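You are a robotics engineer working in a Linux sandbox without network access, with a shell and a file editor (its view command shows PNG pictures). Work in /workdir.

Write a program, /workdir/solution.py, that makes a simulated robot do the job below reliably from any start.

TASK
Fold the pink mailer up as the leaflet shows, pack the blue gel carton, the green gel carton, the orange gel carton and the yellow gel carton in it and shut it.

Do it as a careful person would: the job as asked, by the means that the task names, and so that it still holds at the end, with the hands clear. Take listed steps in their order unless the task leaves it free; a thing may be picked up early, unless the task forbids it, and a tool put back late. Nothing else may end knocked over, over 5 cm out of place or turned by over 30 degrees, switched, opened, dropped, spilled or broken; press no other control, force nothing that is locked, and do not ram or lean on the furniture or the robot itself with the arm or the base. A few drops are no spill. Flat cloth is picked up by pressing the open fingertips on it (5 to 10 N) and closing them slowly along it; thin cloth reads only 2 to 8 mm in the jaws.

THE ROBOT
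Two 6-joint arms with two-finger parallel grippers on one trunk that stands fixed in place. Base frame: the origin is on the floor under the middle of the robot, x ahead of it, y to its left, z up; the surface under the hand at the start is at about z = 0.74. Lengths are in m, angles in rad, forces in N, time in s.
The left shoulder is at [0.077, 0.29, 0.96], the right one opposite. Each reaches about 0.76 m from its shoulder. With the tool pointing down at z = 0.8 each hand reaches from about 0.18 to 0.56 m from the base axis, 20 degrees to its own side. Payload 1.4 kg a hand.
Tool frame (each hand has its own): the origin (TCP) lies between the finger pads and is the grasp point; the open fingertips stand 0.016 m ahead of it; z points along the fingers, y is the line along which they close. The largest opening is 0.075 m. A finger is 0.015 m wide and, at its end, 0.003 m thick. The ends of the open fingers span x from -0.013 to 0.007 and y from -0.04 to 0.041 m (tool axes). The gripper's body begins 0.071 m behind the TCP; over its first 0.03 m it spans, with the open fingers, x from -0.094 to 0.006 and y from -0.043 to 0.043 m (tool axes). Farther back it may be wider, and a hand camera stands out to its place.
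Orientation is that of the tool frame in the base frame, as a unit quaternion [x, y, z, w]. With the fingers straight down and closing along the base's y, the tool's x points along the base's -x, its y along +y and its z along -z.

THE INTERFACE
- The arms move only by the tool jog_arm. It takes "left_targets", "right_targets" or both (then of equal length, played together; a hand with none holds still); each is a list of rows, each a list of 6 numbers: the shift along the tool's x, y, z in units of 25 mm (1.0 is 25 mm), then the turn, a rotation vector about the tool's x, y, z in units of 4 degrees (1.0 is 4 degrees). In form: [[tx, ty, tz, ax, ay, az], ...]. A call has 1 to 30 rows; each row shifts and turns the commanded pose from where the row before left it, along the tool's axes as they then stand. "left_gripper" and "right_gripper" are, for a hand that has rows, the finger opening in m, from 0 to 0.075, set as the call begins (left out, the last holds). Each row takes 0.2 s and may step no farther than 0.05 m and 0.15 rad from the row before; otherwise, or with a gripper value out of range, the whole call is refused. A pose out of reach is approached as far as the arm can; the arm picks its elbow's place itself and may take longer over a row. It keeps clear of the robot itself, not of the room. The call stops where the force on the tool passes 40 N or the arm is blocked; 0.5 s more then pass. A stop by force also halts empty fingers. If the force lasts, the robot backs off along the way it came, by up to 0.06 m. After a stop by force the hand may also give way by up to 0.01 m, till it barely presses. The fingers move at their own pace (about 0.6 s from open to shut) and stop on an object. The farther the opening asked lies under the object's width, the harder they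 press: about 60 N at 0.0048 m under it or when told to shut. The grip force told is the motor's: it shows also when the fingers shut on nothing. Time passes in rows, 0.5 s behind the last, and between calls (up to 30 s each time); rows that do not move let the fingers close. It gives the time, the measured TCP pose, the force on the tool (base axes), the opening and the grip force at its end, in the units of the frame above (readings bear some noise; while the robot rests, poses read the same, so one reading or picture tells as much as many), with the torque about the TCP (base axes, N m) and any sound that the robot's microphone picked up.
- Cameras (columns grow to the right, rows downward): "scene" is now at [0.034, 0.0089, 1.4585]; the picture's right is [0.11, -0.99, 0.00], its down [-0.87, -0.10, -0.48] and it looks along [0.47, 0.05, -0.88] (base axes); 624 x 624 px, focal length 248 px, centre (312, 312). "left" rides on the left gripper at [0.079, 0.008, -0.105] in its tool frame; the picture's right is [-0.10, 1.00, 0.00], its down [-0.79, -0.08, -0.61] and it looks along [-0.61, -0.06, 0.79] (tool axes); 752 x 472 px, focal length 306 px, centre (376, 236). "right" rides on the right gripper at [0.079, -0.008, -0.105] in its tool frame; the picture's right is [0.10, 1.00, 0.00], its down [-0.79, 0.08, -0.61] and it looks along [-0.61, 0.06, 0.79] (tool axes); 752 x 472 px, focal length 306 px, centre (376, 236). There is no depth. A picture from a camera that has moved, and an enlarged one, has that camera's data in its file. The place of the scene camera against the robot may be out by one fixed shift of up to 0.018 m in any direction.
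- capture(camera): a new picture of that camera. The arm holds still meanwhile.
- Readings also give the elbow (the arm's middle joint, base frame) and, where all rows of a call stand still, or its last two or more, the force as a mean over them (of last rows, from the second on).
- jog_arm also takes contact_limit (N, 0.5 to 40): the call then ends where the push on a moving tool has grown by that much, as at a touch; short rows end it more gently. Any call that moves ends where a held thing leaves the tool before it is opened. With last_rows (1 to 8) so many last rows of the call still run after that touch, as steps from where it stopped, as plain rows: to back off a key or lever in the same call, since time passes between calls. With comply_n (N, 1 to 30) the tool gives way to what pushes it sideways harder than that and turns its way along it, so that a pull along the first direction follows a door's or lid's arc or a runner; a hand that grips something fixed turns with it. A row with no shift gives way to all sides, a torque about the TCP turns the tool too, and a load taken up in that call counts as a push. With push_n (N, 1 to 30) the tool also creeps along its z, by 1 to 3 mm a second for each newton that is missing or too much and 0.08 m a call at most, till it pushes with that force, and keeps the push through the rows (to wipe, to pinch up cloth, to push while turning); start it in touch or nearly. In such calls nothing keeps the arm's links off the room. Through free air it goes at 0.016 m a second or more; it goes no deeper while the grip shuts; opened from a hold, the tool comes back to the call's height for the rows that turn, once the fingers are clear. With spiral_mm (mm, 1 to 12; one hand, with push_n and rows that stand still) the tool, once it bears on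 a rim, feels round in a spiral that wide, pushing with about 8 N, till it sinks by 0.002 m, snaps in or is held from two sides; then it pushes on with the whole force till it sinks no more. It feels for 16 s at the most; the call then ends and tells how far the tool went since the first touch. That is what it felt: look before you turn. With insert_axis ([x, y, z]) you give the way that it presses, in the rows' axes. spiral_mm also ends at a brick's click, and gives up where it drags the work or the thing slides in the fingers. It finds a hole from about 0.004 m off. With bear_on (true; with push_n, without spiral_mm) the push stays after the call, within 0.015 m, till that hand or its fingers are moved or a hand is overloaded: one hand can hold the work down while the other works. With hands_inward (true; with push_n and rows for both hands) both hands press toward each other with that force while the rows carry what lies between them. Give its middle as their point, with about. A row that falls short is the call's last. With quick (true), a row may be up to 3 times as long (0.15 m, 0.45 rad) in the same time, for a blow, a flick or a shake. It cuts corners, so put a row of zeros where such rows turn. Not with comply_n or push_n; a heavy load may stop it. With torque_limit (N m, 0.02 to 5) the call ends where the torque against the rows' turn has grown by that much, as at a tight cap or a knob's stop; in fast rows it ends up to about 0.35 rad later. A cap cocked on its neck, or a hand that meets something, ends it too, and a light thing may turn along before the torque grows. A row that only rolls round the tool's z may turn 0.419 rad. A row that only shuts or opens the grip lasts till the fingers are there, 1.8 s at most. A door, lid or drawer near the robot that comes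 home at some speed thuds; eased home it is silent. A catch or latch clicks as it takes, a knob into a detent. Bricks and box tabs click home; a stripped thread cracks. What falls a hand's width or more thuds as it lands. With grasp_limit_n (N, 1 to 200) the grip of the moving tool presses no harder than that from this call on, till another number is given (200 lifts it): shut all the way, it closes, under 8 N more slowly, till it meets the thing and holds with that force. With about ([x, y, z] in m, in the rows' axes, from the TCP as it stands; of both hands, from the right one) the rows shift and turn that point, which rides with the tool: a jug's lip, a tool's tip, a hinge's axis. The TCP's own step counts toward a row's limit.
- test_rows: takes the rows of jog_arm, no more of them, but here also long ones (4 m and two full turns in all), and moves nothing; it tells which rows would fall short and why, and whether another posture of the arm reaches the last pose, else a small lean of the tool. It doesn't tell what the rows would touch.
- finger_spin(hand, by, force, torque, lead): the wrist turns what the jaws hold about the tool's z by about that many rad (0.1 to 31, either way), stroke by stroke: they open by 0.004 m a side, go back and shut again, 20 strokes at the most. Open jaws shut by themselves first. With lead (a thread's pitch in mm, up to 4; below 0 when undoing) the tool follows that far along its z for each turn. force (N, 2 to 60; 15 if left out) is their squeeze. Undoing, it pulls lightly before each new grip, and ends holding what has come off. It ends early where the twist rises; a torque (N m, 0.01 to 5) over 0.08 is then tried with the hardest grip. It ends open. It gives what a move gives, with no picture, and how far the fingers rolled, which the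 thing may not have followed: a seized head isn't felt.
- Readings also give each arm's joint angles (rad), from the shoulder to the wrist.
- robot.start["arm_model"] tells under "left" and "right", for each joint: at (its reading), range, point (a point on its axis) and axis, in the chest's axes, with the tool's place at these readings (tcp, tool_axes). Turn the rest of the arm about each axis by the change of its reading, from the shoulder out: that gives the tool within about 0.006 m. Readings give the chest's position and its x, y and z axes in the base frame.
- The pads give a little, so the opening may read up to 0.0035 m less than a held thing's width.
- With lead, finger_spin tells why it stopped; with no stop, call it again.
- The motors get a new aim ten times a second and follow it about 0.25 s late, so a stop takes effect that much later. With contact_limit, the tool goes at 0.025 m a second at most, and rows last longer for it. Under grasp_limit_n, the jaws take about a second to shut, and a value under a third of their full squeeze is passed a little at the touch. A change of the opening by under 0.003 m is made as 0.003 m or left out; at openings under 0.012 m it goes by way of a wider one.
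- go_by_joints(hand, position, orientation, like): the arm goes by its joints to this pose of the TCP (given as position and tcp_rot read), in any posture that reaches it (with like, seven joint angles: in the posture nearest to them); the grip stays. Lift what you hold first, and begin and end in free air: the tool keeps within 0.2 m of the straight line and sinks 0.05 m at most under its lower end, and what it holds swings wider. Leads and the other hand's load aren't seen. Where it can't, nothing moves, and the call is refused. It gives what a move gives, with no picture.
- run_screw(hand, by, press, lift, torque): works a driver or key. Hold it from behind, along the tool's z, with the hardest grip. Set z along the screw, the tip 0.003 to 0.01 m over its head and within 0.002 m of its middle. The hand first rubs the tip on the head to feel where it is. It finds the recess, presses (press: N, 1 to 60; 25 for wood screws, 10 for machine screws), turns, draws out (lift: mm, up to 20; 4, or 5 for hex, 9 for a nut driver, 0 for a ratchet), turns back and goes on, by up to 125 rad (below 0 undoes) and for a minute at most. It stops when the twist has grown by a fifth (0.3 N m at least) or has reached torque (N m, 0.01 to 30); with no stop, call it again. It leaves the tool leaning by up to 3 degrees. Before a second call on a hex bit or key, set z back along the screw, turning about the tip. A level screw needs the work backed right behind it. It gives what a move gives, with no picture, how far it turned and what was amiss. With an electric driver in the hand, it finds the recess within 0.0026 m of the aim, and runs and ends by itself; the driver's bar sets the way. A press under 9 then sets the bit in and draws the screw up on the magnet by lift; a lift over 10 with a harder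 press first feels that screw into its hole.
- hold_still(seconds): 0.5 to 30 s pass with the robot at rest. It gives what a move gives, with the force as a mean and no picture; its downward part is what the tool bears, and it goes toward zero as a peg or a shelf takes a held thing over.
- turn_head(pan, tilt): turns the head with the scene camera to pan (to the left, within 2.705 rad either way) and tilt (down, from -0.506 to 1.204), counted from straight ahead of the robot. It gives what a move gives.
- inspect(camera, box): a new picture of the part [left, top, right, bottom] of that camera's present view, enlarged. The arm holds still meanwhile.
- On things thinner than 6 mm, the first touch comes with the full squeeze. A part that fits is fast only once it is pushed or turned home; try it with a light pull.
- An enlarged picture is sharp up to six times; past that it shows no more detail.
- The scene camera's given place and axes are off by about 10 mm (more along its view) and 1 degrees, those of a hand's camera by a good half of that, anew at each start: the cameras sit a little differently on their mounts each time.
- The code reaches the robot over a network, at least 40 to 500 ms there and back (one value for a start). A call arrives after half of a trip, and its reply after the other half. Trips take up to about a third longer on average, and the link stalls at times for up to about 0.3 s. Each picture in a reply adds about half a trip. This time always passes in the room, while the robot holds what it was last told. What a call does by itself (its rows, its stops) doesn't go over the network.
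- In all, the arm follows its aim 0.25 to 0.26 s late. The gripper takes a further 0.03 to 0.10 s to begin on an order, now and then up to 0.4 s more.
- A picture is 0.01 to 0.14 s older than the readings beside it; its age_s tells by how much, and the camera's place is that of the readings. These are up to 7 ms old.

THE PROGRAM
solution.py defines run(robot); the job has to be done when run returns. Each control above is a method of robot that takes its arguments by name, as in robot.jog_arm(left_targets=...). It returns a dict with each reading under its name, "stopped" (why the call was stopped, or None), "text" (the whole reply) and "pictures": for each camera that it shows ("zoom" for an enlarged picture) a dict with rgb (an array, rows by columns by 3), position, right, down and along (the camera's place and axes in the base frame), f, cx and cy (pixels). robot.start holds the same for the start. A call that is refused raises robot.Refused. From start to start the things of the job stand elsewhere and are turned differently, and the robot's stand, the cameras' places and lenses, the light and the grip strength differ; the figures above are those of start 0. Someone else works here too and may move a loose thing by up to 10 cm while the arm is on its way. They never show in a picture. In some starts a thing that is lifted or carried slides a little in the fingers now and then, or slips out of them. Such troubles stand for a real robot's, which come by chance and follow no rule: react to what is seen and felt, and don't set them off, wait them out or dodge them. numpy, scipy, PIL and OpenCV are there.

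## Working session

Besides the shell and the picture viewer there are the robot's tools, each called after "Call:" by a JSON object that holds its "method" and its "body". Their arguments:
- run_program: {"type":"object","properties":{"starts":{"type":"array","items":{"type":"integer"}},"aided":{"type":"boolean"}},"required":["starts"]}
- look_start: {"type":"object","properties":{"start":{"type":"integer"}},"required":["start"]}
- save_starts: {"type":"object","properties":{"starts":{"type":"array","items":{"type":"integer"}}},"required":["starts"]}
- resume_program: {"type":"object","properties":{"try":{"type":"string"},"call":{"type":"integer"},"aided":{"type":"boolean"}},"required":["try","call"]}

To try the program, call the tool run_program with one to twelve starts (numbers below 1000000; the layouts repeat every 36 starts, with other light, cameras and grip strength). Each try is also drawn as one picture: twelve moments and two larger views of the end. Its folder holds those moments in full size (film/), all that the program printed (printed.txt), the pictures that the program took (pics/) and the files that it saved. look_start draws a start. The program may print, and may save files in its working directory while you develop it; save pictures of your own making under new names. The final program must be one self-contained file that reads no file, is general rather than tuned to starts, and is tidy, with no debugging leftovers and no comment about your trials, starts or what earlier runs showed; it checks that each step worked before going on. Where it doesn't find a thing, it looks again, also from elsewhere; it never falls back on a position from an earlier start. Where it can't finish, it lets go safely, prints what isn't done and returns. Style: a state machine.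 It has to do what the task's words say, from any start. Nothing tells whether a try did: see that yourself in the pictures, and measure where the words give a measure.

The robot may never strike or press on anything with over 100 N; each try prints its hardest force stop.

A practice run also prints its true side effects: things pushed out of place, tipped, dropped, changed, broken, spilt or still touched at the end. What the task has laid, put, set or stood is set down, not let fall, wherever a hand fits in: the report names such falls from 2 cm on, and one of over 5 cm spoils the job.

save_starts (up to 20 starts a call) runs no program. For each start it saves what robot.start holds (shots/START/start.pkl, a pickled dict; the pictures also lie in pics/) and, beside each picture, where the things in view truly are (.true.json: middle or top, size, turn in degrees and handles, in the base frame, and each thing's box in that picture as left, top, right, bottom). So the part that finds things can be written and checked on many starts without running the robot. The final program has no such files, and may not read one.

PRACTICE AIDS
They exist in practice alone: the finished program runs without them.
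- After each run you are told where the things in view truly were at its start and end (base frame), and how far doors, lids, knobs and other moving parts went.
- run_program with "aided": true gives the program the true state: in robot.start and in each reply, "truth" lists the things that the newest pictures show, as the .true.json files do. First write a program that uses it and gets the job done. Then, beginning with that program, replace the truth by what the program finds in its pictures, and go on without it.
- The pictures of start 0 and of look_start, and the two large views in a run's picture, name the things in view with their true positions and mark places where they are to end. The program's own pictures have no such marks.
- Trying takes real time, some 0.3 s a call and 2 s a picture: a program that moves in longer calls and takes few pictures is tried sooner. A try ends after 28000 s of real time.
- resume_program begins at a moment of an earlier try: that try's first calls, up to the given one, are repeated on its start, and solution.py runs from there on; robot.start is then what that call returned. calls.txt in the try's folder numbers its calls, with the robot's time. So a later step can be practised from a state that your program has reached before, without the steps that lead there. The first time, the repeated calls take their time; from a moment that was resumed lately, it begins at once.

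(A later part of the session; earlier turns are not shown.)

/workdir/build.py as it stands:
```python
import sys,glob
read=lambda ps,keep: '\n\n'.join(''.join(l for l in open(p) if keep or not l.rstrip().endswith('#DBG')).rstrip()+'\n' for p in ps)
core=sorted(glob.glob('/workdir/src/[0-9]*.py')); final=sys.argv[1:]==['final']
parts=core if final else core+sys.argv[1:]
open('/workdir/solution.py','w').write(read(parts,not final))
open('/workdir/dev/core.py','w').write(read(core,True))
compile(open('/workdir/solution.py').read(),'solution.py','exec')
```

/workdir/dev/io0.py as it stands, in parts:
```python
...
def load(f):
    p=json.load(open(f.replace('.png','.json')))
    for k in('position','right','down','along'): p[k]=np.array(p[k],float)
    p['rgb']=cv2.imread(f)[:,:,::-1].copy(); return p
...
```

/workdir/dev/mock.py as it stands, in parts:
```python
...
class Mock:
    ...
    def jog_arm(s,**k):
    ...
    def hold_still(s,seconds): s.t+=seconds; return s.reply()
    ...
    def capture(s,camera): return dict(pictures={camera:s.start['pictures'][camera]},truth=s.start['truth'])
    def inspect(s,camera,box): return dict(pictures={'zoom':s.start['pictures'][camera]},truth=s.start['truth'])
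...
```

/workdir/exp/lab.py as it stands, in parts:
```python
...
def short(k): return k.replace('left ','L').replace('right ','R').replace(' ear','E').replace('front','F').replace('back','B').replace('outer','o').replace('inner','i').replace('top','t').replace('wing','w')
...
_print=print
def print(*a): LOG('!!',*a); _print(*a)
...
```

```bash
cd /workdir && cat src/56_eyes.py src/58_planner.py; grep -n "" runs/057_start9/calls.txt | sed -n '1,3p;140,150p;262,270p' | cut -c1-150
```

```text
# ---------------------------------------------------------------- the cameras and their calibration

CALIBRATION_SPREAD = np.r_[[2 * DEG] * 6, [6.0] * 3, [0.6 * DEG] * 3]
ARM_NOISE = np.repeat([0.7, 0.2 * DEG], 3)
FAR_REACHES, NEAR_REACHES = (30, 20, 12, 8, 5, 3, 3), (12, 8, 5, 3, 3)


class Eyes:
    """Takes pictures, and knows where the cameras truly are and how they show the wood."""

    def __init__(self, body):
        self.body, self.robot, self.camera, self.last, self.wood = body, body.robot, None, None, {}
        for arm in body.arms:
            tcp, axes = tool_pose(arm.reading, arm.side)
            place, camera_axes = camera_of(self.robot.start['pictures'][arm.name])
            arm.mount = (place - tcp) @ axes, axes.T @ camera_axes

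    def hidden(self, carrier=None):
        balls = [arm.balls() + (0, 0, 0, 10) for arm in self.body.arms if arm is not carrier]
        if carrier:
            balls.append(placed(hand_balls(carrier.gap, FINE_FINGER) + (0, 0, 0, 5), *carrier.pose))
        return np.vstack(balls)

    def aim_head(self):
        self.body.take(self.robot.turn_head(pan=0.0, tilt=1.0))
        self.body.wait(1)

    def wide(self):
        picture = self.robot.capture(camera='scene')['pictures']['scene']
        self.camera = self.camera or camera_of(picture)
        self.last = View(picture, self.camera, self.hidden())
        return self.last

    def close(self, points, margin):
        """An enlarged picture of some points and what lies within a margin round them."""
        wide = self.last.seen_from(*self.camera)
        pixels = wide.pixels(np.reshape(points, (-1, 1, 3)) + margin * np.vstack([np.eye(2, 3), -np.eye(2, 3)])).reshape(-1, 2)
        full = min(wide.open.shape)
        size = int(np.clip(np.ptp(pixels, axis=0).max(), full / 6, full))
        left, top = np.clip((pixels.min(0) + pixels.max(0) - size) / 2, 0, full - size).astype(int).tolist()
        picture = self.robot.inspect(camera='scene', box=[left, top, left + size, top + size])['pictures']['zoom']
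        return View(picture, self.camera, self.hidden())

    def hand(self, arm):
        self.body.wait(0.5)
        return View(self.robot.capture(camera=arm.name)['pictures'][arm.name], arm.camera(arm.q), self.hidden(arm))


def survey_postures(scene, arm, count):
    """Postures over the middle of the table, as unlike each other as can be, in which the hand's camera sees the mailer."""
    random, outline = np.random.default_rng(count), scene.mailer.point('base', EDGE_POINT[EDGE_IS_CUT][::2])
    q = arm.posture(random.uniform((250, -200, TABLE + 95), (560, 380, TABLE + 190), (6000, 3)), random.choice(GRID, 6000))
    q = q[joint_room(q) > 0.15]
    places, axes = arm.camera(q)
    local = (outline - places[:, None]) @ axes
    seen = (abs(local[..., :2]) < local[..., 2:] * (1.1, 0.7)).all(-1) & ((local[..., 1] < 0) | (abs(local[..., 0]) > 0.6 * local[..., 2]))
    worth = seen * (places[:, 2:] - TABLE) / np.maximum(np.linalg.norm(local, axis=-1), 280) ** 3
    q = q[np.argsort(-worth.sum(1))[:len(q) // 5]]
    q = q[scene.room(q, arm.side, 0.0, 45.0) >= 45][:150]
    if len(q) < count:
        raise Trouble('no room to look at the mailer from nearby')
    chosen, scale = [q[0]], np.array([2, 2, 1.5, 1, 1, 0.7])
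    while len(chosen) < count:
        chosen.append(q[np.linalg.norm((q[:, None] - chosen) * scale, axis=-1).min(1).argmax()])
    route = [arm.aim]
    while chosen:
        route.append(chosen.pop(int(np.linalg.norm((chosen - route[-1]) * JOINT_REACH, axis=1).argmin())))
    return route[1:]


class Calibration:
    """Finds the joints' offsets and the mounts of the hand's cameras from pictures of the flat mailer in several places."""

    def __init__(self, arms):
        self.arms, self.mounts = arms, [arm.mount for arm in arms]
        self.guesses, self.mailers, self.shots, self.fits = [], [], [], {}
        self.spread, self.x = np.tile(CALIBRATION_SPREAD, 2), np.zeros(24)

    def adopt(self, x):
        self.x, x = x, x * self.spread
        for arm, (place, axes), own in zip(self.arms, self.mounts, x[:24].reshape(2, 12)):
            arm.offsets, arm.mount = own[:6], (place + own[6:9], turn(own[9:]) @ axes)
        self.mailers = [shifted(guess, own) for guess, own in zip(self.guesses, x[24:].reshape(-1, 3))]

    def measure(self, index, spread, reaches):
        """Find from where, in the mailer's frame, a picture was taken."""
        arm, reading, view, place = self.shots[index]
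        mailer = self.mailers[place]
        _, view, covariance, (good, bad) = fit_camera(mailer, view.seen_from(*arm.camera(arm.true(reading))), spread, reaches)
        self.fits.pop(index, None)
        if good > 50 and good > 3 * bad:
            weight = np.linalg.cholesky(np.linalg.inv(covariance + np.diag(ARM_NOISE ** 2))).T
            self.fits[index] = (pivot_of(view.place, view.axes) - mailer.place) @ mailer.axes, mailer.axes.T @ view.axes, weight

    def misses(self, x):
        self.adopt(x)
        misses = [x]
        for index, (pivot, axes, weight) in self.fits.items():
            arm, reading, _, place = self.shots[index]
            camera, mailer = arm.camera(arm.true(reading)), self.mailers[place]
            misses.append(weight @ np.r_[pivot_of(*camera) - mailer.point('base', pivot), turn_vector(camera[1] @ (mailer.axes @ axes).T)])
        return np.concatenate(misses)

    def add(self, mailer, shots):
        """Take in the shots (arm, reading, view) of the mailer in one more place; gives that place."""
        self.shots += [(*shot, len(self.guesses)) for shot in shots]
        self.guesses.append(mailer)
        self.spread = np.r_[self.spread, 15.0, 15.0, 1.2 * DEG]
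        self.adopt(np.r_[self.x, 0, 0, 0])
        for spread, reaches in (((30, 0.08), (40,) + FAR_REACHES), ((12, 0.04), (16,) + NEAR_REACHES), ((12, 0.04), (5, 3, 3))):
            for index in range(len(self.shots)):
                self.measure(index, spread, reaches)
            self.adopt(least_squares(self.misses, self.x, loss='soft_l1', f_scale=2.0, xtol=1e-3).x)
        return self.mailers[-1]

    def good_shots(self):
        """How many pictures have been of use to the arm that has the fewest."""
        return min(sum(self.shots[index][0] is arm for index in self.fits) for arm in self.arms)
# ---------------------------------------------------------------- choosing plans, and places for the mailer
# A pose of the mailer is x, y and its heading; the last counts as the arc that a point of the lid goes.

POSE_SCALE = np.array([1.0, 1.0, 150.0])
POSE_STEP = np.array([20.0, 20.0, 10 * DEG])
POSES = np.array([260.0, -160.0, -130 * DEG]) + POSE_STEP * np.moveaxis(np.indices((14, 28, 15)), 0, -1)
HOME = np.array([390.0, 60.0, -90 * DEG])
GOOD_PLAN, POOR_PLAN = 0.3, 0.9


def pose_of(mailer):
    return np.array([*mailer.place[:2], (mailer.heading + 1.5 * np.pi) % (2 * np.pi) - 1.5 * np.pi])


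def pose_distance(a, b):
    return np.linalg.norm((a - b) * POSE_SCALE, axis=-1)


def plan_cost(plans):
    return sum(plan.cost for plan in plans) if plans else np.inf


def best_plans(options, mailer, table):
    """The cheapest plans, for the working arm and any holding one, among some choices; None if none can be done."""
    best = None
    for work, hold in options:
        for side in SIDES:
            plans = solve_pair(work, hold, mailer, side, table) if hold else (work.solve(mailer, side, table),)
            if plans and plans[0] and plan_cost(plans) < plan_cost(best):
                best = plans
    return best


def mailer_room(mailer, table, poses):
    """How far the card would be from other things, and its base from dropping off the table, in some poses."""
    origins, axes = frames_of(at_origin(mailer.angles))
    edge = (origins[EDGE_PANEL] + apply(axes[EDGE_PANEL], EDGE_POINT))[EDGE_IS_CUT][::3]
    points = np.vstack([CUBE[::2] * (75, 25, 0), edge]) @ np.swapaxes(about(2, poses[..., 2]), -1, -2) + poses[..., None, :] * (1, 1, 0)
    balls = np.concatenate([points, np.zeros(points.shape[:-1] + (1,))], -1).astype('f4')
    return np.minimum(table.room(balls[..., 4:, :]).min(-1), table.support(points[..., :4, :]).min(-1))


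class Route:
    """The ways by which the mailer can be slid to other poses."""

    STEPS = np.moveaxis(np.indices((3, 3, 3)), 0, -1).reshape(-1, 3)

    def __init__(self, mailer, table, empty):
        self.mailer, self.table, self.start = mailer, table, pose_of(mailer)
        self.grips = [grip(mailer.angles) for grip, fits in ((pinch_drag, mailer.angles['front'] > STANDING), (press_drag, empty)) if fits]
        self.room, self.least = mailer_room(mailer, table, POSES), min(mailer_room(mailer, table, self.start) - 1, 4)
        toll = 1 + np.maximum(15 - self.room, 0) ** 2 / 20 + 1e3 * (self.room < self.least - 8)
        away = pose_distance(POSES, self.start)
        self.length = self.direct = np.where(away < away.min() + 15, away * toll, np.inf)
        strides = pose_distance(POSE_STEP * (self.STEPS - 1), 0)[:, None, None, None] * toll
        for _ in range(45):
            padded = np.pad(self.length, 1, constant_values=np.inf)
            tries = np.array([padded[tuple(map(slice, step, step + toll.shape))] for step in self.STEPS]) + strides
            self.length = tries.min(0)
        tries[13] = np.inf
        self.back = self.STEPS[tries.argmin(0)] - 1

    def goals(self):
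        """The cells that can be reached, those near the usual place of work first."""
        cells = np.argwhere((self.room > 8) & (self.length < 3000))
        remoteness = (pose_distance(POSES, HOME) + 0.2 * self.length + 4 * np.maximum(20 - self.room, 0))[tuple(cells.T)]
        order = np.argsort(remoteness)
        return list(zip(map(tuple, cells[order]), remoteness[order]))

    def poses_to(self, cell):
        corners = [POSES[cell]]
        while self.length[cell] < self.direct[cell]:
            cell = tuple(cell + self.back[cell])
            corners.append(POSES[cell])
        poses = [self.start]
        while corners:
            for index, corner in enumerate(corners):
                line = np.linspace(poses[-1], corner, 2 + int(pose_distance(poses[-1], corner) / 12))[1:]
                if index == len(corners) - 1 or mailer_room(self.mailer, self.table, line).min() >= self.least:
                    break
            poses, corners = poses + list(line), corners[:index]
        return [Mailer.lying(*pose, self.mailer.angles) for pose in poses]

    def slide(self, mailers):
        """A plan to slide the mailer through some poses, or None."""
        options = [(Track([above, at] + [held] * len(mailers) + [at, above]), None) for above, at, held in self.grips]
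        plans = best_plans(options, mailers[:1] * 2 + mailers + mailers[-1:] * 2, self.table)
        return plans[0] if plan_cost(plans) < POOR_PLAN else None

    def drag(self, cell):
        """A plan to slide the mailer toward a cell as far as one arm can in one go, and where it then lies."""
        mailers = self.poses_to(cell)
        for count in np.unique(np.ceil(np.linspace(0, len(mailers), 7)[1:]).astype(int).clip(2))[::-1]:
            plan = self.slide(mailers[:count])
            if plan:
                return plan, mailers[count - 1]
        raise Trouble('no way to slide the mailer')

    def find_place(self, cost_at, most=80):
        """The cell in which the mailer lies best by some measure of cost, and that cost."""
        best, tried = (np.inf, None, np.inf), {}
        for coarse in (True, False):
            for cell, remoteness in self.goals():
                if remoteness / 500 + 0.1 > best[0] or len(tried) > most + 25 * (not coarse):
                    break
                near = [cost for other, cost in tried.items() if pose_distance(POSES[other], POSES[cell]) < 45]
                if cell not in tried and (not near if coarse else min(near, default=np.inf) < best[2] + 0.2):
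                    mailer = Mailer.lying(*POSES[cell], self.mailer.angles)
                    tried[cell] = cost_at(mailer)
                    if tried[cell] + remoteness / 500 < best[0] and self.slide([mailer]):
                        best = tried[cell] + remoteness / 500, cell, tried[cell]
        return best[1:]


def snug(block):
    """A carton as it counts when the fingers work beside it."""
    return Block(block.middle, CARTON - (0, 5, 3), block.heading)


def handy_spots(mailer, table, carton):
    """Ways to lay a carton on the free table near the mailer, the shortest moves first."""
    x, y, heading = combinations(np.arange(300, 561, 40.0), np.arange(-320, 441, 40.0), np.arange(-90, 90, 30) * DEG)
    middles = np.c_[x, y, np.full(len(x), TABLE + CARTON[2] / 2)]
    balls = placed(CARTON_BALLS, middles, about(2, heading))
    good = np.flatnonzero((table.room(balls).min(1) > 25) & (table.support(balls).min(1) > 30)
                          & (np.min([mailer.distance(name, middles) for name in PANELS], axis=0) > 85))
    order = np.argsort(np.linalg.norm(middles[good] - carton.middle, axis=1) + 2 * abs(x[good] - 380) + 60 * abs(heading[good]))
    return [Block(middles[k], CARTON, heading[k]) for k in good[order]]


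def single_plan(tracks, mailer, table):
    return best_plans([(track, None) for track in tracks], mailer, table)


def pick_cost(mailer, table, carton):
    return plan_cost(single_plan([Track(carton_stations(mailer, carton, *FETCH_GRIPS)[0])], mailer, table))


def packing_cost(mailer, table, place):
    """How ill the mailer lies for packing the cartons that are left."""
    bare = table.holding({})
    costs = [plan_cost(single_plan([pack_track(mailer, carton, place)], mailer, bare)) for carton in table.cartons.values()]
    costs = [cost if cost < GOOD_PLAN else min(cost, pick_cost(mailer, bare, carton) + 0.25, 2.0)
             for cost, carton in zip(costs, table.cartons.values())]
    return (np.mean(costs) + max(costs)) / 2 + 2 * (abs(pose_of(mailer) - HOME) > (70, 150, 25 * DEG)).any()


def carton_plan(mailer, table, place):
    """What to do next for a place in the mailer: pack a carton, fetch one nearer or rake one. Gives that, its colour and a plan."""
    cartons = sorted(table.cartons.items(), key=lambda item: min(np.linalg.norm(item[1].middle - arm_base(side)) for side in SIDES))
    beside = {colour: table.holding({other: snug(block) for other, block in cartons if other != colour}) for colour, _ in cartons}
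    found = [('pack', colour, single_plan([pack_track(mailer, carton, place)], mailer, beside[colour])) for colour, carton in cartons]

    def least():
        return min(plan_cost(plans) for *_, plans in found)

    for colour, carton in cartons:
        if least() > GOOD_PLAN and pick_cost(mailer, beside[colour], carton) < least():
            handy = (spot for spot in handy_spots(mailer, beside[colour], carton)[:150]
                     if plan_cost(single_plan([pack_track(mailer, spot, place)], mailer, beside[colour])) < GOOD_PLAN)
            for spot, _ in zip(handy, range(12)):
                tracks = [fetch_track(mailer, carton, spot, end) for end in (0, np.pi)]
                found.append(('fetch', colour, single_plan(tracks, mailer, beside[colour])))
                if least() < GOOD_PLAN:
                    break
    if least() > POOR_PLAN:
        colour, carton = cartons[0]
        way = np.sign((mailer.place - carton.middle) @ carton.axes[:, 1])
        found.append(('rake', colour, single_plan([rake_track(mailer, carton, way, RAKE)], mailer, beside[colour])))
    kind, colour, plans = min(found, key=lambda each: plan_cost(each[2]) + 0.15 * (each[0] != 'pack'))
    if not plans:
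        raise Trouble('no carton can be reached')
    return kind, colour, plans[0]
1:1 1.3 s go_by_joints
2:2 2.1 s go_by_joints
3:3 5.0 s jog_arm
140:140 267.4 s jog_arm
141:141 270.5 s jog_arm
142:142 277.0 s hold_still
143:143 278.6 s jog_arm
144:144 280.1 s jog_arm
145:145 281.6 s jog_arm
146:146 285.9 s jog_arm
147:147 286.0 s capture
148:148 286.1 s inspect
149:149 291.1 s jog_arm
150:150 291.1 s inspect
262:262 518.8 s jog_arm
263:263 520.7 s jog_arm
264:264 523.7 s jog_arm
265:265 523.8 s capture
266:266 523.9 s inspect
```

```bash
cd /workdir && echo "STOP_AT=None; RESUME=('057_start9',264,'fold_sides')" > exp/x.py && python3 build.py exp/lab.py exp/x.py && ls runs | tail -3
```

```text
055_start9
056_start9
057_start9
```

Call:
{"method": "resume_program", "body": {"try": "057_start9", "call": 264, "aided": true}}

```text
start 9: the program ran to its end; ended at 1243 s after 404 calls; force stops 1, the hardest at 40 N; side effects: none; picture: runs/058_start9/film.png
truly, at the start (base frame, m): pink mailer middle [0.357, 0.334, 0.741], turned -11.0 degrees; blue gel carton middle [0.678, 0.097, 0.766], turned 144.0 degrees; pink mailer inside top [0.358, 0.338, 0.743], turned -11.0 degrees; green gel carton middle [0.634, 0.043, 0.766], turned 139.0 degrees; orange gel carton middle [0.59, -0.011, 0.766], turned 142.0 degrees; yellow gel carton middle [0.545, -0.065, 0.766], turned 138.0 degrees; pink mailer back wall middle [0.376, 0.43, 0.741], turned to -0.0 degrees (shut 90.0, open 0.0); pink mailer front wall middle [0.338, 0.238, 0.741], turned to 0.0 degrees (shut 90.0, open 0.0); pink mailer left outer wall middle [0.22, 0.362, 0.741], turned to 0.0 degrees (shut 90.0, open 0.0); pink mailer right outer wall middle [0.494, 0.307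, 0.741], turned to 0.0 degrees (shut 90.0, open 0.0); pink mailer left back ear middle [0.244, 0.455, 0.741], turned to 0.0 degrees (shut 90.0, open 0.0); pink mailer right back ear middle [0.508, 0.403, 0.741], turned to 0.0 degrees (shut 90.0, open 0.0); pink mailer left wall top middle [0.185, 0.368, 0.741], turned to 0.0 degrees (shut 90.0, open 0.0); pink mailer lid middle [0.395, 0.525, 0.741], turned to 0.0 degrees (shut 90.0, open 0.0); pink mailer left front ear middle [0.206, 0.266, 0.741], turned to -0.0 degrees (shut 90.0, open 0.0); pink mailer right wall top middle [0.528, 0.3, 0.741], turned to 0.0 degrees (shut 90.0, open 0.0)
truly, at the end (base frame, m): pink mailer middle [0.377, 0.144, 0.741], turned -86.0 degrees; blue gel carton middle [0.678, 0.097, 0.766], turned 144.0 degrees; pink mailer inside top [0.381, 0.144, 0.743], turned -86.0 degrees; green gel carton middle [0.634, 0.043, 0.766], turned 139.0 degrees; orange gel carton middle [0.59, -0.011, 0.766], turned 142.0 degrees; yellow gel carton middle [0.545, -0.065, 0.766], turned 138.0 degrees; teal face towel middle [0.217, 0.738, 0.762], its own corners [[0.231, 0.855, 0.745], [0.24, 0.721, 0.743], [0.285, 0.761, 0.753], [0.067, 0.748, 0.743]], 24% lying open; pink mailer left inner wall middle [0.363, 0.351, 0.754], turned to 20.5 degrees (shut 90.0, open 0.0); pink mailer left wall top middle [0.366, 0.319, 0.742], turned to 1.0 degrees (shut 90.0, open 0.0); pink mailer left front ear middle [0.329, 0.247, 0.776], turned to 88.9 degrees (shut 90.0, open 0.0); pink mailer left outer wall middle [0.368, 0.284, 0.742], turned to 0.4 degrees (shut 90.0, open 0.0); pink mailer left lid wing middle [0.467, 0.271, 0.867], turned to 0.2 degrees (shut 90.0, open 0.0); pink mailer left back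 ear middle [0.441, 0.283, 0.771], turned to 2.3 degrees (shut 90.0, open 0.0)
truly, parts that move: pink mailer back wall turns from 90 (shut) to 0 (open) degrees: -0 at the start, -0.2 to 136.9 on the way, 75.7 at the end; pink mailer front wall turns from 90 (shut) to 0 (open) degrees: 0 at the start, 0 to 138.5 on the way, 81.4 at the end; pink mailer left outer wall turns from 90 (shut) to 0 (open) degrees: 0 at the start, -0.7 to 2.2 on the way, 0.4 at the end; pink mailer right outer wall turns from 90 (shut) to 0 (open) degrees: 0 at the start, -0.1 to 1.9 on the way, 0.1 at the end; pink mailer left back ear turns from 90 (shut) to 0 (open) degrees: 0 at the start, -14.5 to 50.3 on the way, 2.3 at the end; pink mailer right back ear turns from 90 (shut) to 0 (open) degrees: 0 at the start, -1.2 to 0.5 on the way, -1.1 at the end; pink mailer left wall top turns from 90 (shut) to 0 (open) degrees: 0 at the start, -0.1 to 5 on the way, 1 at the end; pink mailer lid turns from 90 (shut) to 0 (open) degrees: 0 at the start, -0.3 to 0.1 on the way, -0.1 at the end
Trouble in fold_sides: the arm was stopped: stopped in row 9 (right hand): the force on the tool passed its limit at 40 N (the readings are from after the stop); the commanded pose is now the measured one
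Trouble in fold_sides: the mailer has been moved
Trouble in fold_sides: the fingers missed the card
Trouble in fold_sides: the side wall is stuck
Trouble in fold_sides: no way to roll first side (right)
Not done: stopped in fold_sides; the mailer is not shut; cartons not packed: blue, green, orange, yellow.
t 1243 calls 668 cpu 35
```

```bash
cd /workdir && cat runs/058_start9/notes.txt | cut -c1-170
```

```text
## c266  -> B=80 LBE=0 | (308,185,12) moved 17 fit [ 1.9  1.2 -0.5] 223/127
== drag to [380. 100.   0.] L 0.0 t525
   tip [ 79.  -74.1  46.8] z [ 5.   1.4 -8.5] x [-8.7  0.8 -4.9]
   check 157 39
 pinch   l c279 gap 2.4 lag -1 -0 -2 rot -0 1 0 F -0 -0 1 | B=76 RFE=-1 RBE=-1 LFE=-1 | mv 0 1 0
 dragged l c285 gap 30.4 lag -1 -1 -1 rot -0 0 0 F -0 -0 1 | F=80 B=72 | mv 1 1 0
## c288 drag to [380. 100.   0.] L 0.0 ->  | (382,100,-0) moved 2 fit [ 0.8  1.  -0. ] 224/154
== pry side (left inner) L 0.1 t561
   tip [-207.9  -35.     1.4] z [ 0.4  2.6 -9.7] x [ 0.1 -9.7 -2.6]
   check 263 93
 shut    l c302 gap 65.0 lag -3 -3 -1 rot -1 1 0 F -2 1 -23 | F=80 B=72 LFE=-1 Li=1 | mv -0 -1 0
 roll    l c303 gap 59.6 lag -4 -3 -0 rot -1 1 0 F -2 -0 -13 | Li=15 | mv -0 -1 0
 roll    l c304 gap 59.6 lag -1 -2 -1 rot -1 -0 1 F -0 -0 -10 | Li=29 | mv -0 -1 0
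 roll    l c305 gap 59.6 lag 0 -2 -2 rot -0 -0 1 F 0 -0 -9 | Lt=2 Li=42 | mv -0 -1 0
 off     l c309 gap 59.4 lag -1 -1 0 rot 0 0 0 F 2 -1 2 | Lt=0 Li=21 | mv -0 -1 0
## c310 pry side (left inner) L 0.1 -> Li=21 | (382,101,-0) moved 1 fit [ 0.7  0.6 -0.1] 224/154
== drag to [380. 200.  10.] L 0.0 t607
   tip [-58.4 -74.4  48.6] z [ 6.4  1.2 -7.6] x [-7.7  1.  -6.3]
   check 207 97
 pinch   l c321 gap 2.4 lag -1 -0 1 rot -0 0 0 F -1 -0 0 | B=72 RFE=-1 LFE=-1 | mv 1 -1 0
 dragged l c327 gap 30.4 lag 0 1 -0 rot -0 0 0 F 1 1 -2 |  | mv 2 0 0
## c329 drag to [380. 200.  10.] L 0.0 ->  | (381,198,10) moved 2 fit [ 0.9  0.2 -0.1] 226/152
== pry side (right inner) L 0.1 t646
   tip [206.5 -12.    0.7] z [-0.4  1.3 -9.9] x [-0.1 -9.9 -1.3]
   check 85 2
 shut    l c344 gap 62.4 lag 3 1 1 rot 0 -1 -0 F 2 0 -17 | B=72 RFE=-1 RBE=-1 | mv 1 -1 0
 roll    l c345 gap 56.8 lag 3 1 1 rot 1 -0 -0 F 1 -0 -14 | Ri=14 | mv 1 -1 0
 roll    l c346 gap 56.0 lag 2 1 0 rot 1 -0 0 F -1 -0 -10 | Rt=2 Ri=26 | mv 1 -1 0
 roll    l c347 gap 55.6 lag 2 1 0 rot 1 0 0 F -3 -1 -7 | Rt=5 Ri=37 | mv 1 -1 0
 off     l c351 gap 55.0 lag 0 -0 0 rot 0 0 -0 F -2 -0 2 | Rt=0 Ri=18 | mv 0 -1 0
## c353 pry side (right inner) L 0.1 -> Ri=19 | (381,199,10) moved 0 fit [ 1.1  0.4 -0.1] 224/154
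== fold ear (right front ear) RL 0.0 t704
   tip [157.  -81.1  32. ] z [-5.4  2.2 -8.1] x [-7.2 -6.3  3.1]
   tip [-70.  -30.    2.3] z [ 0.   2.1 -9.8] x [-8.1 -5.7 -1.2]
   check 223 63
 touch   l c363 gap 0.0 lag -1 2 1 rot 0 0 1 F -1 1 -4 | B=72 RFE=-1 LFE=-1 | mv 0 -1 0
 hold    l c364 gap 0.0 lag -1 -1 -1 rot -0 -0 0 F -0 0 -19 |  | mv 0 -1 0
 at 4    r c372 gap 0.0 lag -0 0 1 rot -0 0 0 F 0 1 1 | F=82 RFE=26 Ri=18 | mv 0 -1 0
 at 7    r c374 gap 0.0 lag -0 -1 1 rot 0 -0 0 F -2 1 -1 | F=84 RFE=64 RBE=-1 | mv 0 -1 0
 at 10   r c376 gap 0.0 lag -2 -0 2 rot 0 0 0 F -3 1 -2 | F=79 RFE=107 | mv 0 -1 0
 at 13   r c378 gap 0.0 lag 1 -2 -1 rot -0 -0 0 F -3 0 -3 | F=78 RFE=146 | mv 0 -1 0
 held    r c385 gap 0.0 lag 0 -3 -2 rot -1 -0 0 F -2 0 -2 | RFE=147 | mv 0 -1 0
 at 16   r c388 gap 0.0 lag 2 2 -2 rot -0 -0 -1 F 1 0 2 | RFE=87 | mv 0 -1 0
## c396 fold ear (right front ear) RL 0.0 -> F=78 RFE=89 | (381,199,10) moved 0 fit [ 0.9  0.6 -0.2] 216/151
== fold ear (left front ear) LR 0.1 t780
   tip [-157.   -80.7   31.7] z [ 3.7  1.7 -9.1] x [ 9.3 -0.3  3.7]
   tip [ 70.  -30.    2.5] z [-0.   2.1 -9.8] x [-3.1 -9.3 -2. ]
   check 162 78
 touch   r c407 gap 0.0 lag 1 1 2 rot -0 0 -0 F -1 0 -2 | B=72 RFE=87 RBE=-1 Ri=18 LFE=-1 | mv 0 -1 0
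 hold    r c408 gap 0.0 lag 2 -2 -1 rot -1 -0 -0 F -1 0 -21 |  | mv 0 -1 0
 at 4    l c416 gap 0.0 lag -1 -1 -1 rot 0 -0 0 F 3 2 -2 | F=85 LFE=19 | mv 0 -1 0
 at 7    l c418 gap 0.0 lag 0 -2 -1 rot -0 -0 -0 F 4 2 -4 | LFE=66 | mv 0 -1 0
 at 10   l c420 gap 0.0 lag 4 -5 -2 rot -1 -0 -0 F 3 1 -3 | F=79 LFE=116 | mv 0 -1 0
 at 13   l c422 gap 0.0 lag -1 0 1 rot 0 0 0 F 4 1 -5 | F=77 LFE=148 | mv 0 -1 0
 held    l c429 gap 0.0 lag -0 0 -0 rot 0 0 0 F 3 1 -3 | LFE=150 | mv 0 -1 0
 at 16   l c432 gap 0.0 lag -2 4 1 rot 1 0 -0 F -0 -0 1 | LFE=90 | mv 0 -1 0
## c440 fold ear (left front ear) LR 0.1 -> LFE=89 | (381,199,10) moved 0 fit [ 0.8  0.6 -0.1] 198/152
== fold ear (right back ear) RL 0.1 t857
   tip [157.   80.7  32. ] z [-8.7  0.  -5. ] x [ 4.  -5.9 -7. ]
   tip [-70.  -30.    2.5] z [ 0.   2.1 -9.8] x [-3.1 -9.3 -2. ]
   check 214 56
 touch   l c450 gap 0.0 lag 0 1 1 rot 0 0 0 F -0 0 -3 | B=72 RFE=87 | mv 0 -1 0
 hold    l c451 gap 0.0 lag 1 0 -1 rot 0 -0 0 F -0 0 -20 |  | mv 0 -1 0
   STOP stopped in row 9 (right hand): the force on the tool passed its limit at 40 N (the readings are from after the stop); the commanded pose is now the measured one
!! Trouble in fold_sides: the arm was stopped: stopped in row 9 (right hand): the force on the tool passed its limit at 40 N (the readings are from after the stop); the c
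## c461 fold ear (right back ear) RL 0.1 -> RBE=89 | (381,199,10) moved 0 fit [ 0.9  0.5 -0.2] 195/159
== fold ear (left back ear) LR 0.1 t891
   tip [-157.    83.6   31.5] z [ 7.4  0.6 -6.7] x [ 4.1 -8.2  3.9]
   tip [ 70.  -30.    3.7] z [ 0.   4.1 -9.1] x [ 3.1 -8.7 -3.9]
   check 155 98
 touch   r c472 gap 0.0 lag -1 0 3 rot 0 0 0 F -0 1 -3 | B=72 RFE=87 RBE=-1 Ri=18 | mv 0 -1 0
 hold    r c473 gap 0.0 lag -1 -4 -0 rot -1 0 0 F -0 1 -21 |  | mv 0 -1 0
 at 4    l c481 gap 0.0 lag 6 7 21 rot 1 -3 1 F -2 -3 -7 | LBE=11 | mv 0 -1 0
 at 7    l c483 gap 0.0 lag -16 18 13 rot 5 2 2 F 8 -3 -14 | LBE=20 | mv 0 -1 0
 at 10   l c486 gap 0.0 lag -12 31 20 rot 7 4 1 F 12 -3 -14 | LBE=21 Lt=1 | mv 33 -1 -5
 at 13   l c489 gap 0.0 lag -4 4 -1 rot -0 1 1 F -8 -7 -1 | LBE=2 | mv 36 -4 -5
 held    l c496 gap 0.0 lag 1 1 0 rot -0 -0 0 F -11 -10 0 |  | mv 35 -4 -5
 at 16   l c499 gap 0.0 lag 0 1 1 rot 0 -0 0 F -9 -6 3 | B=78 | mv 35 -4 -5
## c507 fold ear (left back ear) LR 0.1 -> LBE=2 | (389,171,5) moved 29 fit [ 0.3  0.7 -0.1] 206/148
== fold ear (left back ear) LR 0.1 t970
   tip [-157.4   81.1   31.9] z [ 7.4  0.6 -6.7] x [ 4.1 -8.2  3.9]
   tip [ 70.  -30.    1.7] z [-0.   2.1 -9.8] x [10. -0. -0.]
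   check 180 74
 touch   r c518 gap 0.0 lag 0 -1 3 rot 0 -0 0 F -0 0 -2 | B=76 RFE=87 RBE=-1 Ri=18 | mv -0 -0 0
 hold    r c519 gap 0.0 lag 0 -5 -1 rot -0 -0 1 F 0 0 -19 |  | mv -0 -0 0
 at 4    l c527 gap 0.0 lag 6 7 21 rot 1 -2 1 F -1 -2 -6 | LBE=13 Lt=1 | mv 1 -0 0
 at 7    l c529 gap 0.0 lag -16 19 13 rot 5 2 2 F 9 -2 -13 | LBE=20 | mv 1 -0 0
 at 10   l c532 gap 0.0 lag -13 31 22 rot 7 4 1 F 14 -2 -14 | LBE=22 | mv 33 -4 -5
 at 13   l c535 gap 0.0 lag -4 6 2 rot 1 1 0 F -6 -5 -2 | LBE=2 | mv 33 -6 -5
 held    l c542 gap 0.0 lag 1 -0 2 rot 0 0 -0 F -7 -7 -0 |  | mv 33 -6 -5
 at 16   l c545 gap 0.0 lag -1 2 3 rot 0 0 -0 F -7 -5 2 |  | mv 33 -6 -5
## c553 fold ear (left back ear) LR 0.1 -> LBE=89 | (389,143,-0) moved 28 fit [-0.2 -0.1 -0.1] 196/158
== lift side (right) RL 0.0 t1048
   tip [227.8 -30.    2.9] z [-7.9 -0.  -6.2] x [  0. -10.   0.]
   tip [-70.  -30.    2.3] z [ 0.   2.1 -9.8] x [-8.1 -5.7 -1.2]
   check 182 64
 touch   l c563 gap 0.0 lag -0 21 17 rot 4 1 0 F -0 1 -11 | B=76 RFE=87 LBE=2 | mv -0 0 0
 hold    l c564 gap 0.0 lag -1 1 1 rot 0 -0 -0 F -0 0 -19 |  | mv -0 0 0
 at 4    r c575 gap 0.0 lag -0 2 -0 rot -0 -0 -0 F -2 -0 1 | Ro=2 Rt=15 Ri=50 Lo=2 | mv -0 0 0
 at 7    r c580 gap 0.0 lag -0 1 -2 rot 0 -0 -0 F -0 -0 -1 | Ro=0 Rt=-1 Lo=0 | mv -1 1 0
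 at 8    r c582 gap 0.0 lag 1 0 -1 rot -0 -0 0 F -1 -0 -1 |  | mv -1 1 0
 held    r c589 gap 0.0 lag 0 -1 -3 rot -0 -0 -0 F -1 0 -1 |  | mv -1 1 0
 at 11   r c594 gap 0.0 lag 1 2 1 rot 0 0 -1 F 1 -0 1 | Ri=20 | mv -1 1 0
## c601 lift side (right) RL 0.0 -> Ro=51 Ri=19 | (391,145,0) moved 2 fit [0.3 0.7 0.5] 146/207
== curl side (right) L 0.1 t1126
   tip [149.7  -0.   51. ] z [-3.1  4.1 -8.6] x [-1.4 -9.1 -3.8]
   check 13 84
!! Trouble in fold_sides: the mailer has been moved
## c611 curl side (right) L 0.1 ->  | (391,145,0) moved 0 fit [0.3 0.7 0.5] 147/206
== curl side (right) L 0.1 t1150
   tip [149.7  -0.   51. ] z [-3.1  4.1 -8.6] x [-1.4 -9.1 -3.8]
   check 12 84
 pinch   l c622 gap 0.0 lag -0 22 27 rot 6 0 -1 F 0 -2 -6 | B=76 RFE=87 RBE=-1 Ro=0 Rt=-1 | mv 1 -0 -0
!! Trouble in fold_sides: the fingers missed the card
## c627 curl side (right) L 0.1 -> Ro=45 Rt=47 Ri=15 | (391,145,0) moved 0 fit [0.2 0.6 0.5] 147/228
== roll first side (right) RL 0.1 t1185
   tip [161.4 -30.   67.8] z [-7.8  2.8 -5.7] x [-2.2 -9.6 -1.6]
   tip [-63.3  -2.1  53.6] z [ 5.3 -0.1 -8.5] x [8.5 0.1 5.3]
   check 151 155
 touch   l c637 gap 69.6 lag -1 21 22 rot 5 0 0 F 1 -0 -3 | B=76 LBE=2 | mv 1 -0 -0
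 hold    l c638 gap 69.6 lag -11 16 2 rot 3 5 0 F 2 -0 -6 |  | mv 1 -0 -0
 cinch   l c639 gap 62.8 lag -10 13 2 rot 3 5 -0 F 3 -1 -6 | F=78 RFE=87 | mv 1 -1 1
 cinch   l c640 gap 55.6 lag -6 4 0 rot 1 4 -1 F 3 -1 -6 | F=80 LFE=90 | mv 1 -5 3
 cinch   l c641 gap 49.6 lag -2 -3 -0 rot -0 3 -1 F 3 -1 -6 | F=81 LFE=89 | mv 2 -7 4
 cinch   l c642 gap 42.6 lag -1 -3 1 rot -0 3 -1 F 4 -0 -6 |  | mv 2 -7 4
 cinch   l c643 gap 36.6 lag 0 0 2 rot 0 3 -1 F 4 -0 -5 |  | mv 2 -7 4
 at 2    r c650 gap 44.2 lag 0 -0 -0 rot -0 -0 0 F -2 1 -1 | Ro=0 Rt=-1 Ri=20 | mv 2 -7 4
 at 3    r c652 gap 44.2 lag -0 -1 -1 rot -0 -0 0 F -2 1 -1 |  | mv 2 -7 4
 at 4    r c654 gap 44.2 lag -2 -1 2 rot -0 0 0 F -2 0 -2 |  | mv 2 -7 4
 at 5    r c655 gap 44.2 lag -4 1 5 rot 1 1 1 F -1 0 -2 |  | mv 2 -7 4
 at 6    r c656 gap 47.2 lag -3 -2 1 rot 0 0 0 F 0 -0 -0 | RFE=89 | mv 2 -7 4
 at 7    r c657 gap 50.2 lag 10 -6 -11 rot -1 -3 -0 F -1 0 -2 | RFE=87 RBE=-1 | mv 2 -7 4
!! Trouble in fold_sides: the side wall is stuck
## c666 roll first side (right) RL 0.1 -> F=89 B=89 Ro=90 Rt=82 Ri=98 LBE=2 | (384,144,4) moved 6 fit [ 0.9  0.7 -0.2] 144/184
!! Trouble in fold_sides: no way to roll first side (right)
!! Not done: stopped in fold_sides; the mailer is not shut; cartons not packed: blue, green, orange, yellow.
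```

View /workdir/runs/058_start9/film.png

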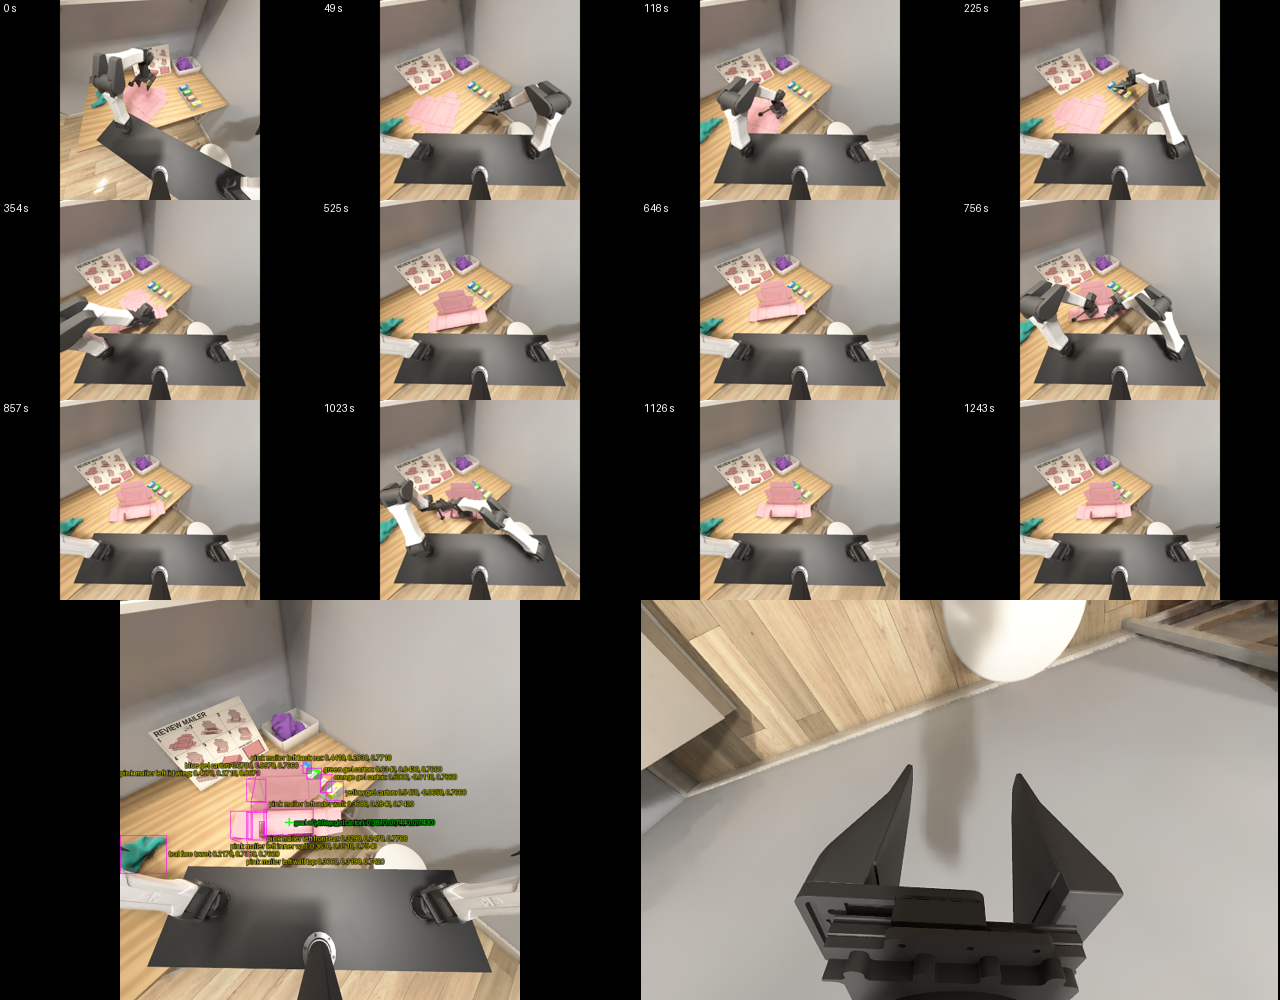

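```bash
cd /workdir && ls runs/058_start9 runs/058_start9/film; ls runs/058_start9/pics | wc -l; ls runs/058_start9/pics | sed -n '1,20p'; sed -n '448,464p' runs/058_start9/calls.txt; cat dev/io0.py dev/mont.py; python3 - <<'E'
import pickle,numpy as np
m=pickle.load(open('/workdir/runs/058_start9/meta.pkl','rb'))
for l in m['looks']:
    print(l['call'],l['wide'],l['zoom'],len(l['true']),{k:round(v*57.3) for k,v in l['true'].items()})
E
```

```text
runs/058_start9:
calls.txt
film
film.png
meta.pkl
notes.txt
pics
printed.txt
solution.py

runs/058_start9/film:
00_0s.png
01_49s.png
02_118s.png
03_225s.png
04_354s.png
05_525s.png
06_646s.png
07_756s.png
08_857s.png
09_1023s.png
10_1126s.png
11_1243s.png
96
309_scene.json
309_scene.png
310_zoom.json
310_zoom.png
311_scene.json
311_scene.png
312_zoom.json
312_zoom.png
315_zoom.json
315_zoom.png
332_scene.json
332_scene.png
333_zoom.json
333_zoom.png
335_zoom.json
335_zoom.png
355_scene.json
355_scene.png
356_zoom.json
356_zoom.png
448 868.4 s jog_arm
449 869.4 s jog_arm
450 870.2 s jog_arm
451 871.9 s jog_arm
452 874.5 s jog_arm
453 875.6 s jog_arm
454 877.0 s jog_arm
455 878.8 s jog_arm
456 879.9 s jog_arm
457 881.1 s jog_arm
458 882.9 s jog_arm
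459 888.0 s jog_arm
460 890.2 s jog_arm
461 891.0 s go_by_joints
462 891.0 s capture
463 891.1 s inspect
464 898.9 s jog_arm
import json,glob,numpy as np,cv2
def load(f):
    p=json.load(open(f.replace('.png','.json')))
    for k in('position','right','down','along'): p[k]=np.array(p[k],float)
    p['rgb']=cv2.imread(f)[:,:,::-1].copy(); return p
def run(n): return sorted(glob.glob(f'/workdir/runs/{n}*'))[-1]
import sys,glob
from PIL import Image,ImageDraw
run=sorted(glob.glob(f'/workdir/runs/{sys.argv[1]}*'))[-1]
pat=sys.argv[2] if len(sys.argv)>2 else 'zoom'
w=int(sys.argv[3]) if len(sys.argv)>3 else 500
fs=[f for f in sorted(glob.glob(run+'/pics/*.png')) if any(p in f.split('/')[-1] for p in pat.split(',')) and '000_' not in f]
if len(sys.argv)>4: fs=eval('fs['+sys.argv[4]+']')
n=max(1,min(len(fs),1600//w)); ims=[Image.open(f) for f in fs]
h=max(int(i.height*w/i.width) for i in ims)
W=Image.new('RGB',(w*n,h*((len(fs)+n-1)//n)))
for i,(f,im) in enumerate(zip(fs,ims)):
    im=im.resize((w,int(im.height*w/im.width)),Image.LANCZOS); ImageDraw.Draw(im).text((3,3),f.split('/')[-1][:-4],fill=(0,0,255)); W.paste(im,(w*(i%n),h*(i//n)))
W.save('/workdir/pics/a.png')
266 267 268 9 {'front': 81, 'lid': 0, 'tuck': 0, 'left front ear': -1, 'left back ear': 0, 'left outer': 1, 'left top': 1, 'left inner': 1, 'left wing': 0}
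288 289 290 4 {'left front ear': -1, 'left outer': 0, 'left top': 1, 'left inner': 1}
310 311 312 4 {'left front ear': -1, 'left outer': 0, 'left top': 1, 'left inner': 21}
329 330 331 7 {'front': 81, 'left front ear': -1, 'left back ear': 0, 'left outer': 0, 'left top': 1, 'left inner': 21, 'left wing': 0}
353 354 355 7 {'front': 81, 'left front ear': -1, 'left back ear': 0, 'left outer': 0, 'left top': 1, 'left inner': 21, 'left wing': 0}
396 397 398 7 {'front': 78, 'left front ear': -1, 'left back ear': 0, 'left outer': 0, 'left top': 1, 'left inner': 21, 'left wing': 0}
440 441 442 7 {'front': 77, 'left front ear': 89, 'left back ear': 0, 'left outer': 0, 'left top': 1, 'left inner': 21, 'left wing': 0}
461 462 463 7 {'front': 77, 'left front ear': 89, 'left back ear': 0, 'left outer': 0, 'left top': 1, 'left inner': 21, 'left wing': 0}
507 508 509 6 {'left front ear': 89, 'left back ear': 2, 'left outer': 0, 'left top': 1, 'left inner': 21, 'left wing': 0}
553 554 555 5 {'left front ear': 89, 'left outer': 0, 'left top': 1, 'left inner': 21, 'left wing': 0}
601 602 603 5 {'left front ear': 89, 'left outer': 0, 'left top': 1, 'left inner': 21, 'left wing': 0}
611 612 613 5 {'left front ear': 89, 'left outer': 0, 'left top': 1, 'left inner': 21, 'left wing': 0}
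627 628 629 5 {'left front ear': 89, 'left outer': 0, 'left top': 1, 'left inner': 21, 'left wing': 0}
666 667 668 6 {'left front ear': 89, 'left back ear': 2, 'left outer': 0, 'left top': 1, 'left inner': 21, 'left wing': 0}
```

```bash
cd /workdir && cat > exp/t.py <<'E'
def names(r): return ' '.join(short(t['name'].replace('pink mailer','').replace(' wall','').strip() or 'M').replace(' ','')+('=%.0f'%t['now'] if 'now' in t else '') for t in r.get('truth',[]))
def run(robot):
    _print('start',names(robot.start))
    _print('scene',names(robot.capture(camera='scene')))
    for box in ([200,200,420,420],[220,230,290,300],[290,230,360,300],[220,290,290,360],[290,290,360,360]):
        _print(box,names(robot.inspect(camera='scene',box=box)))
    _print('left',names(robot.capture(camera='left')))
    _print('right',names(robot.capture(camera='right')))
    r=robot.hold_still(seconds=0.5); _print('hold',names(r))
    r=robot.jog_arm(left_targets=[[0]*6]); _print('jog',names(r),list(r['pictures']))
    r=robot.jog_arm(right_targets=[[0]*6]); _print('jog',names(r),list(r['pictures']))
E
python3 build.py exp/lab.py exp/t.py; python3 dev/mont.py 058 zoom 400 "0:16"
```

```text
(no output)
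```

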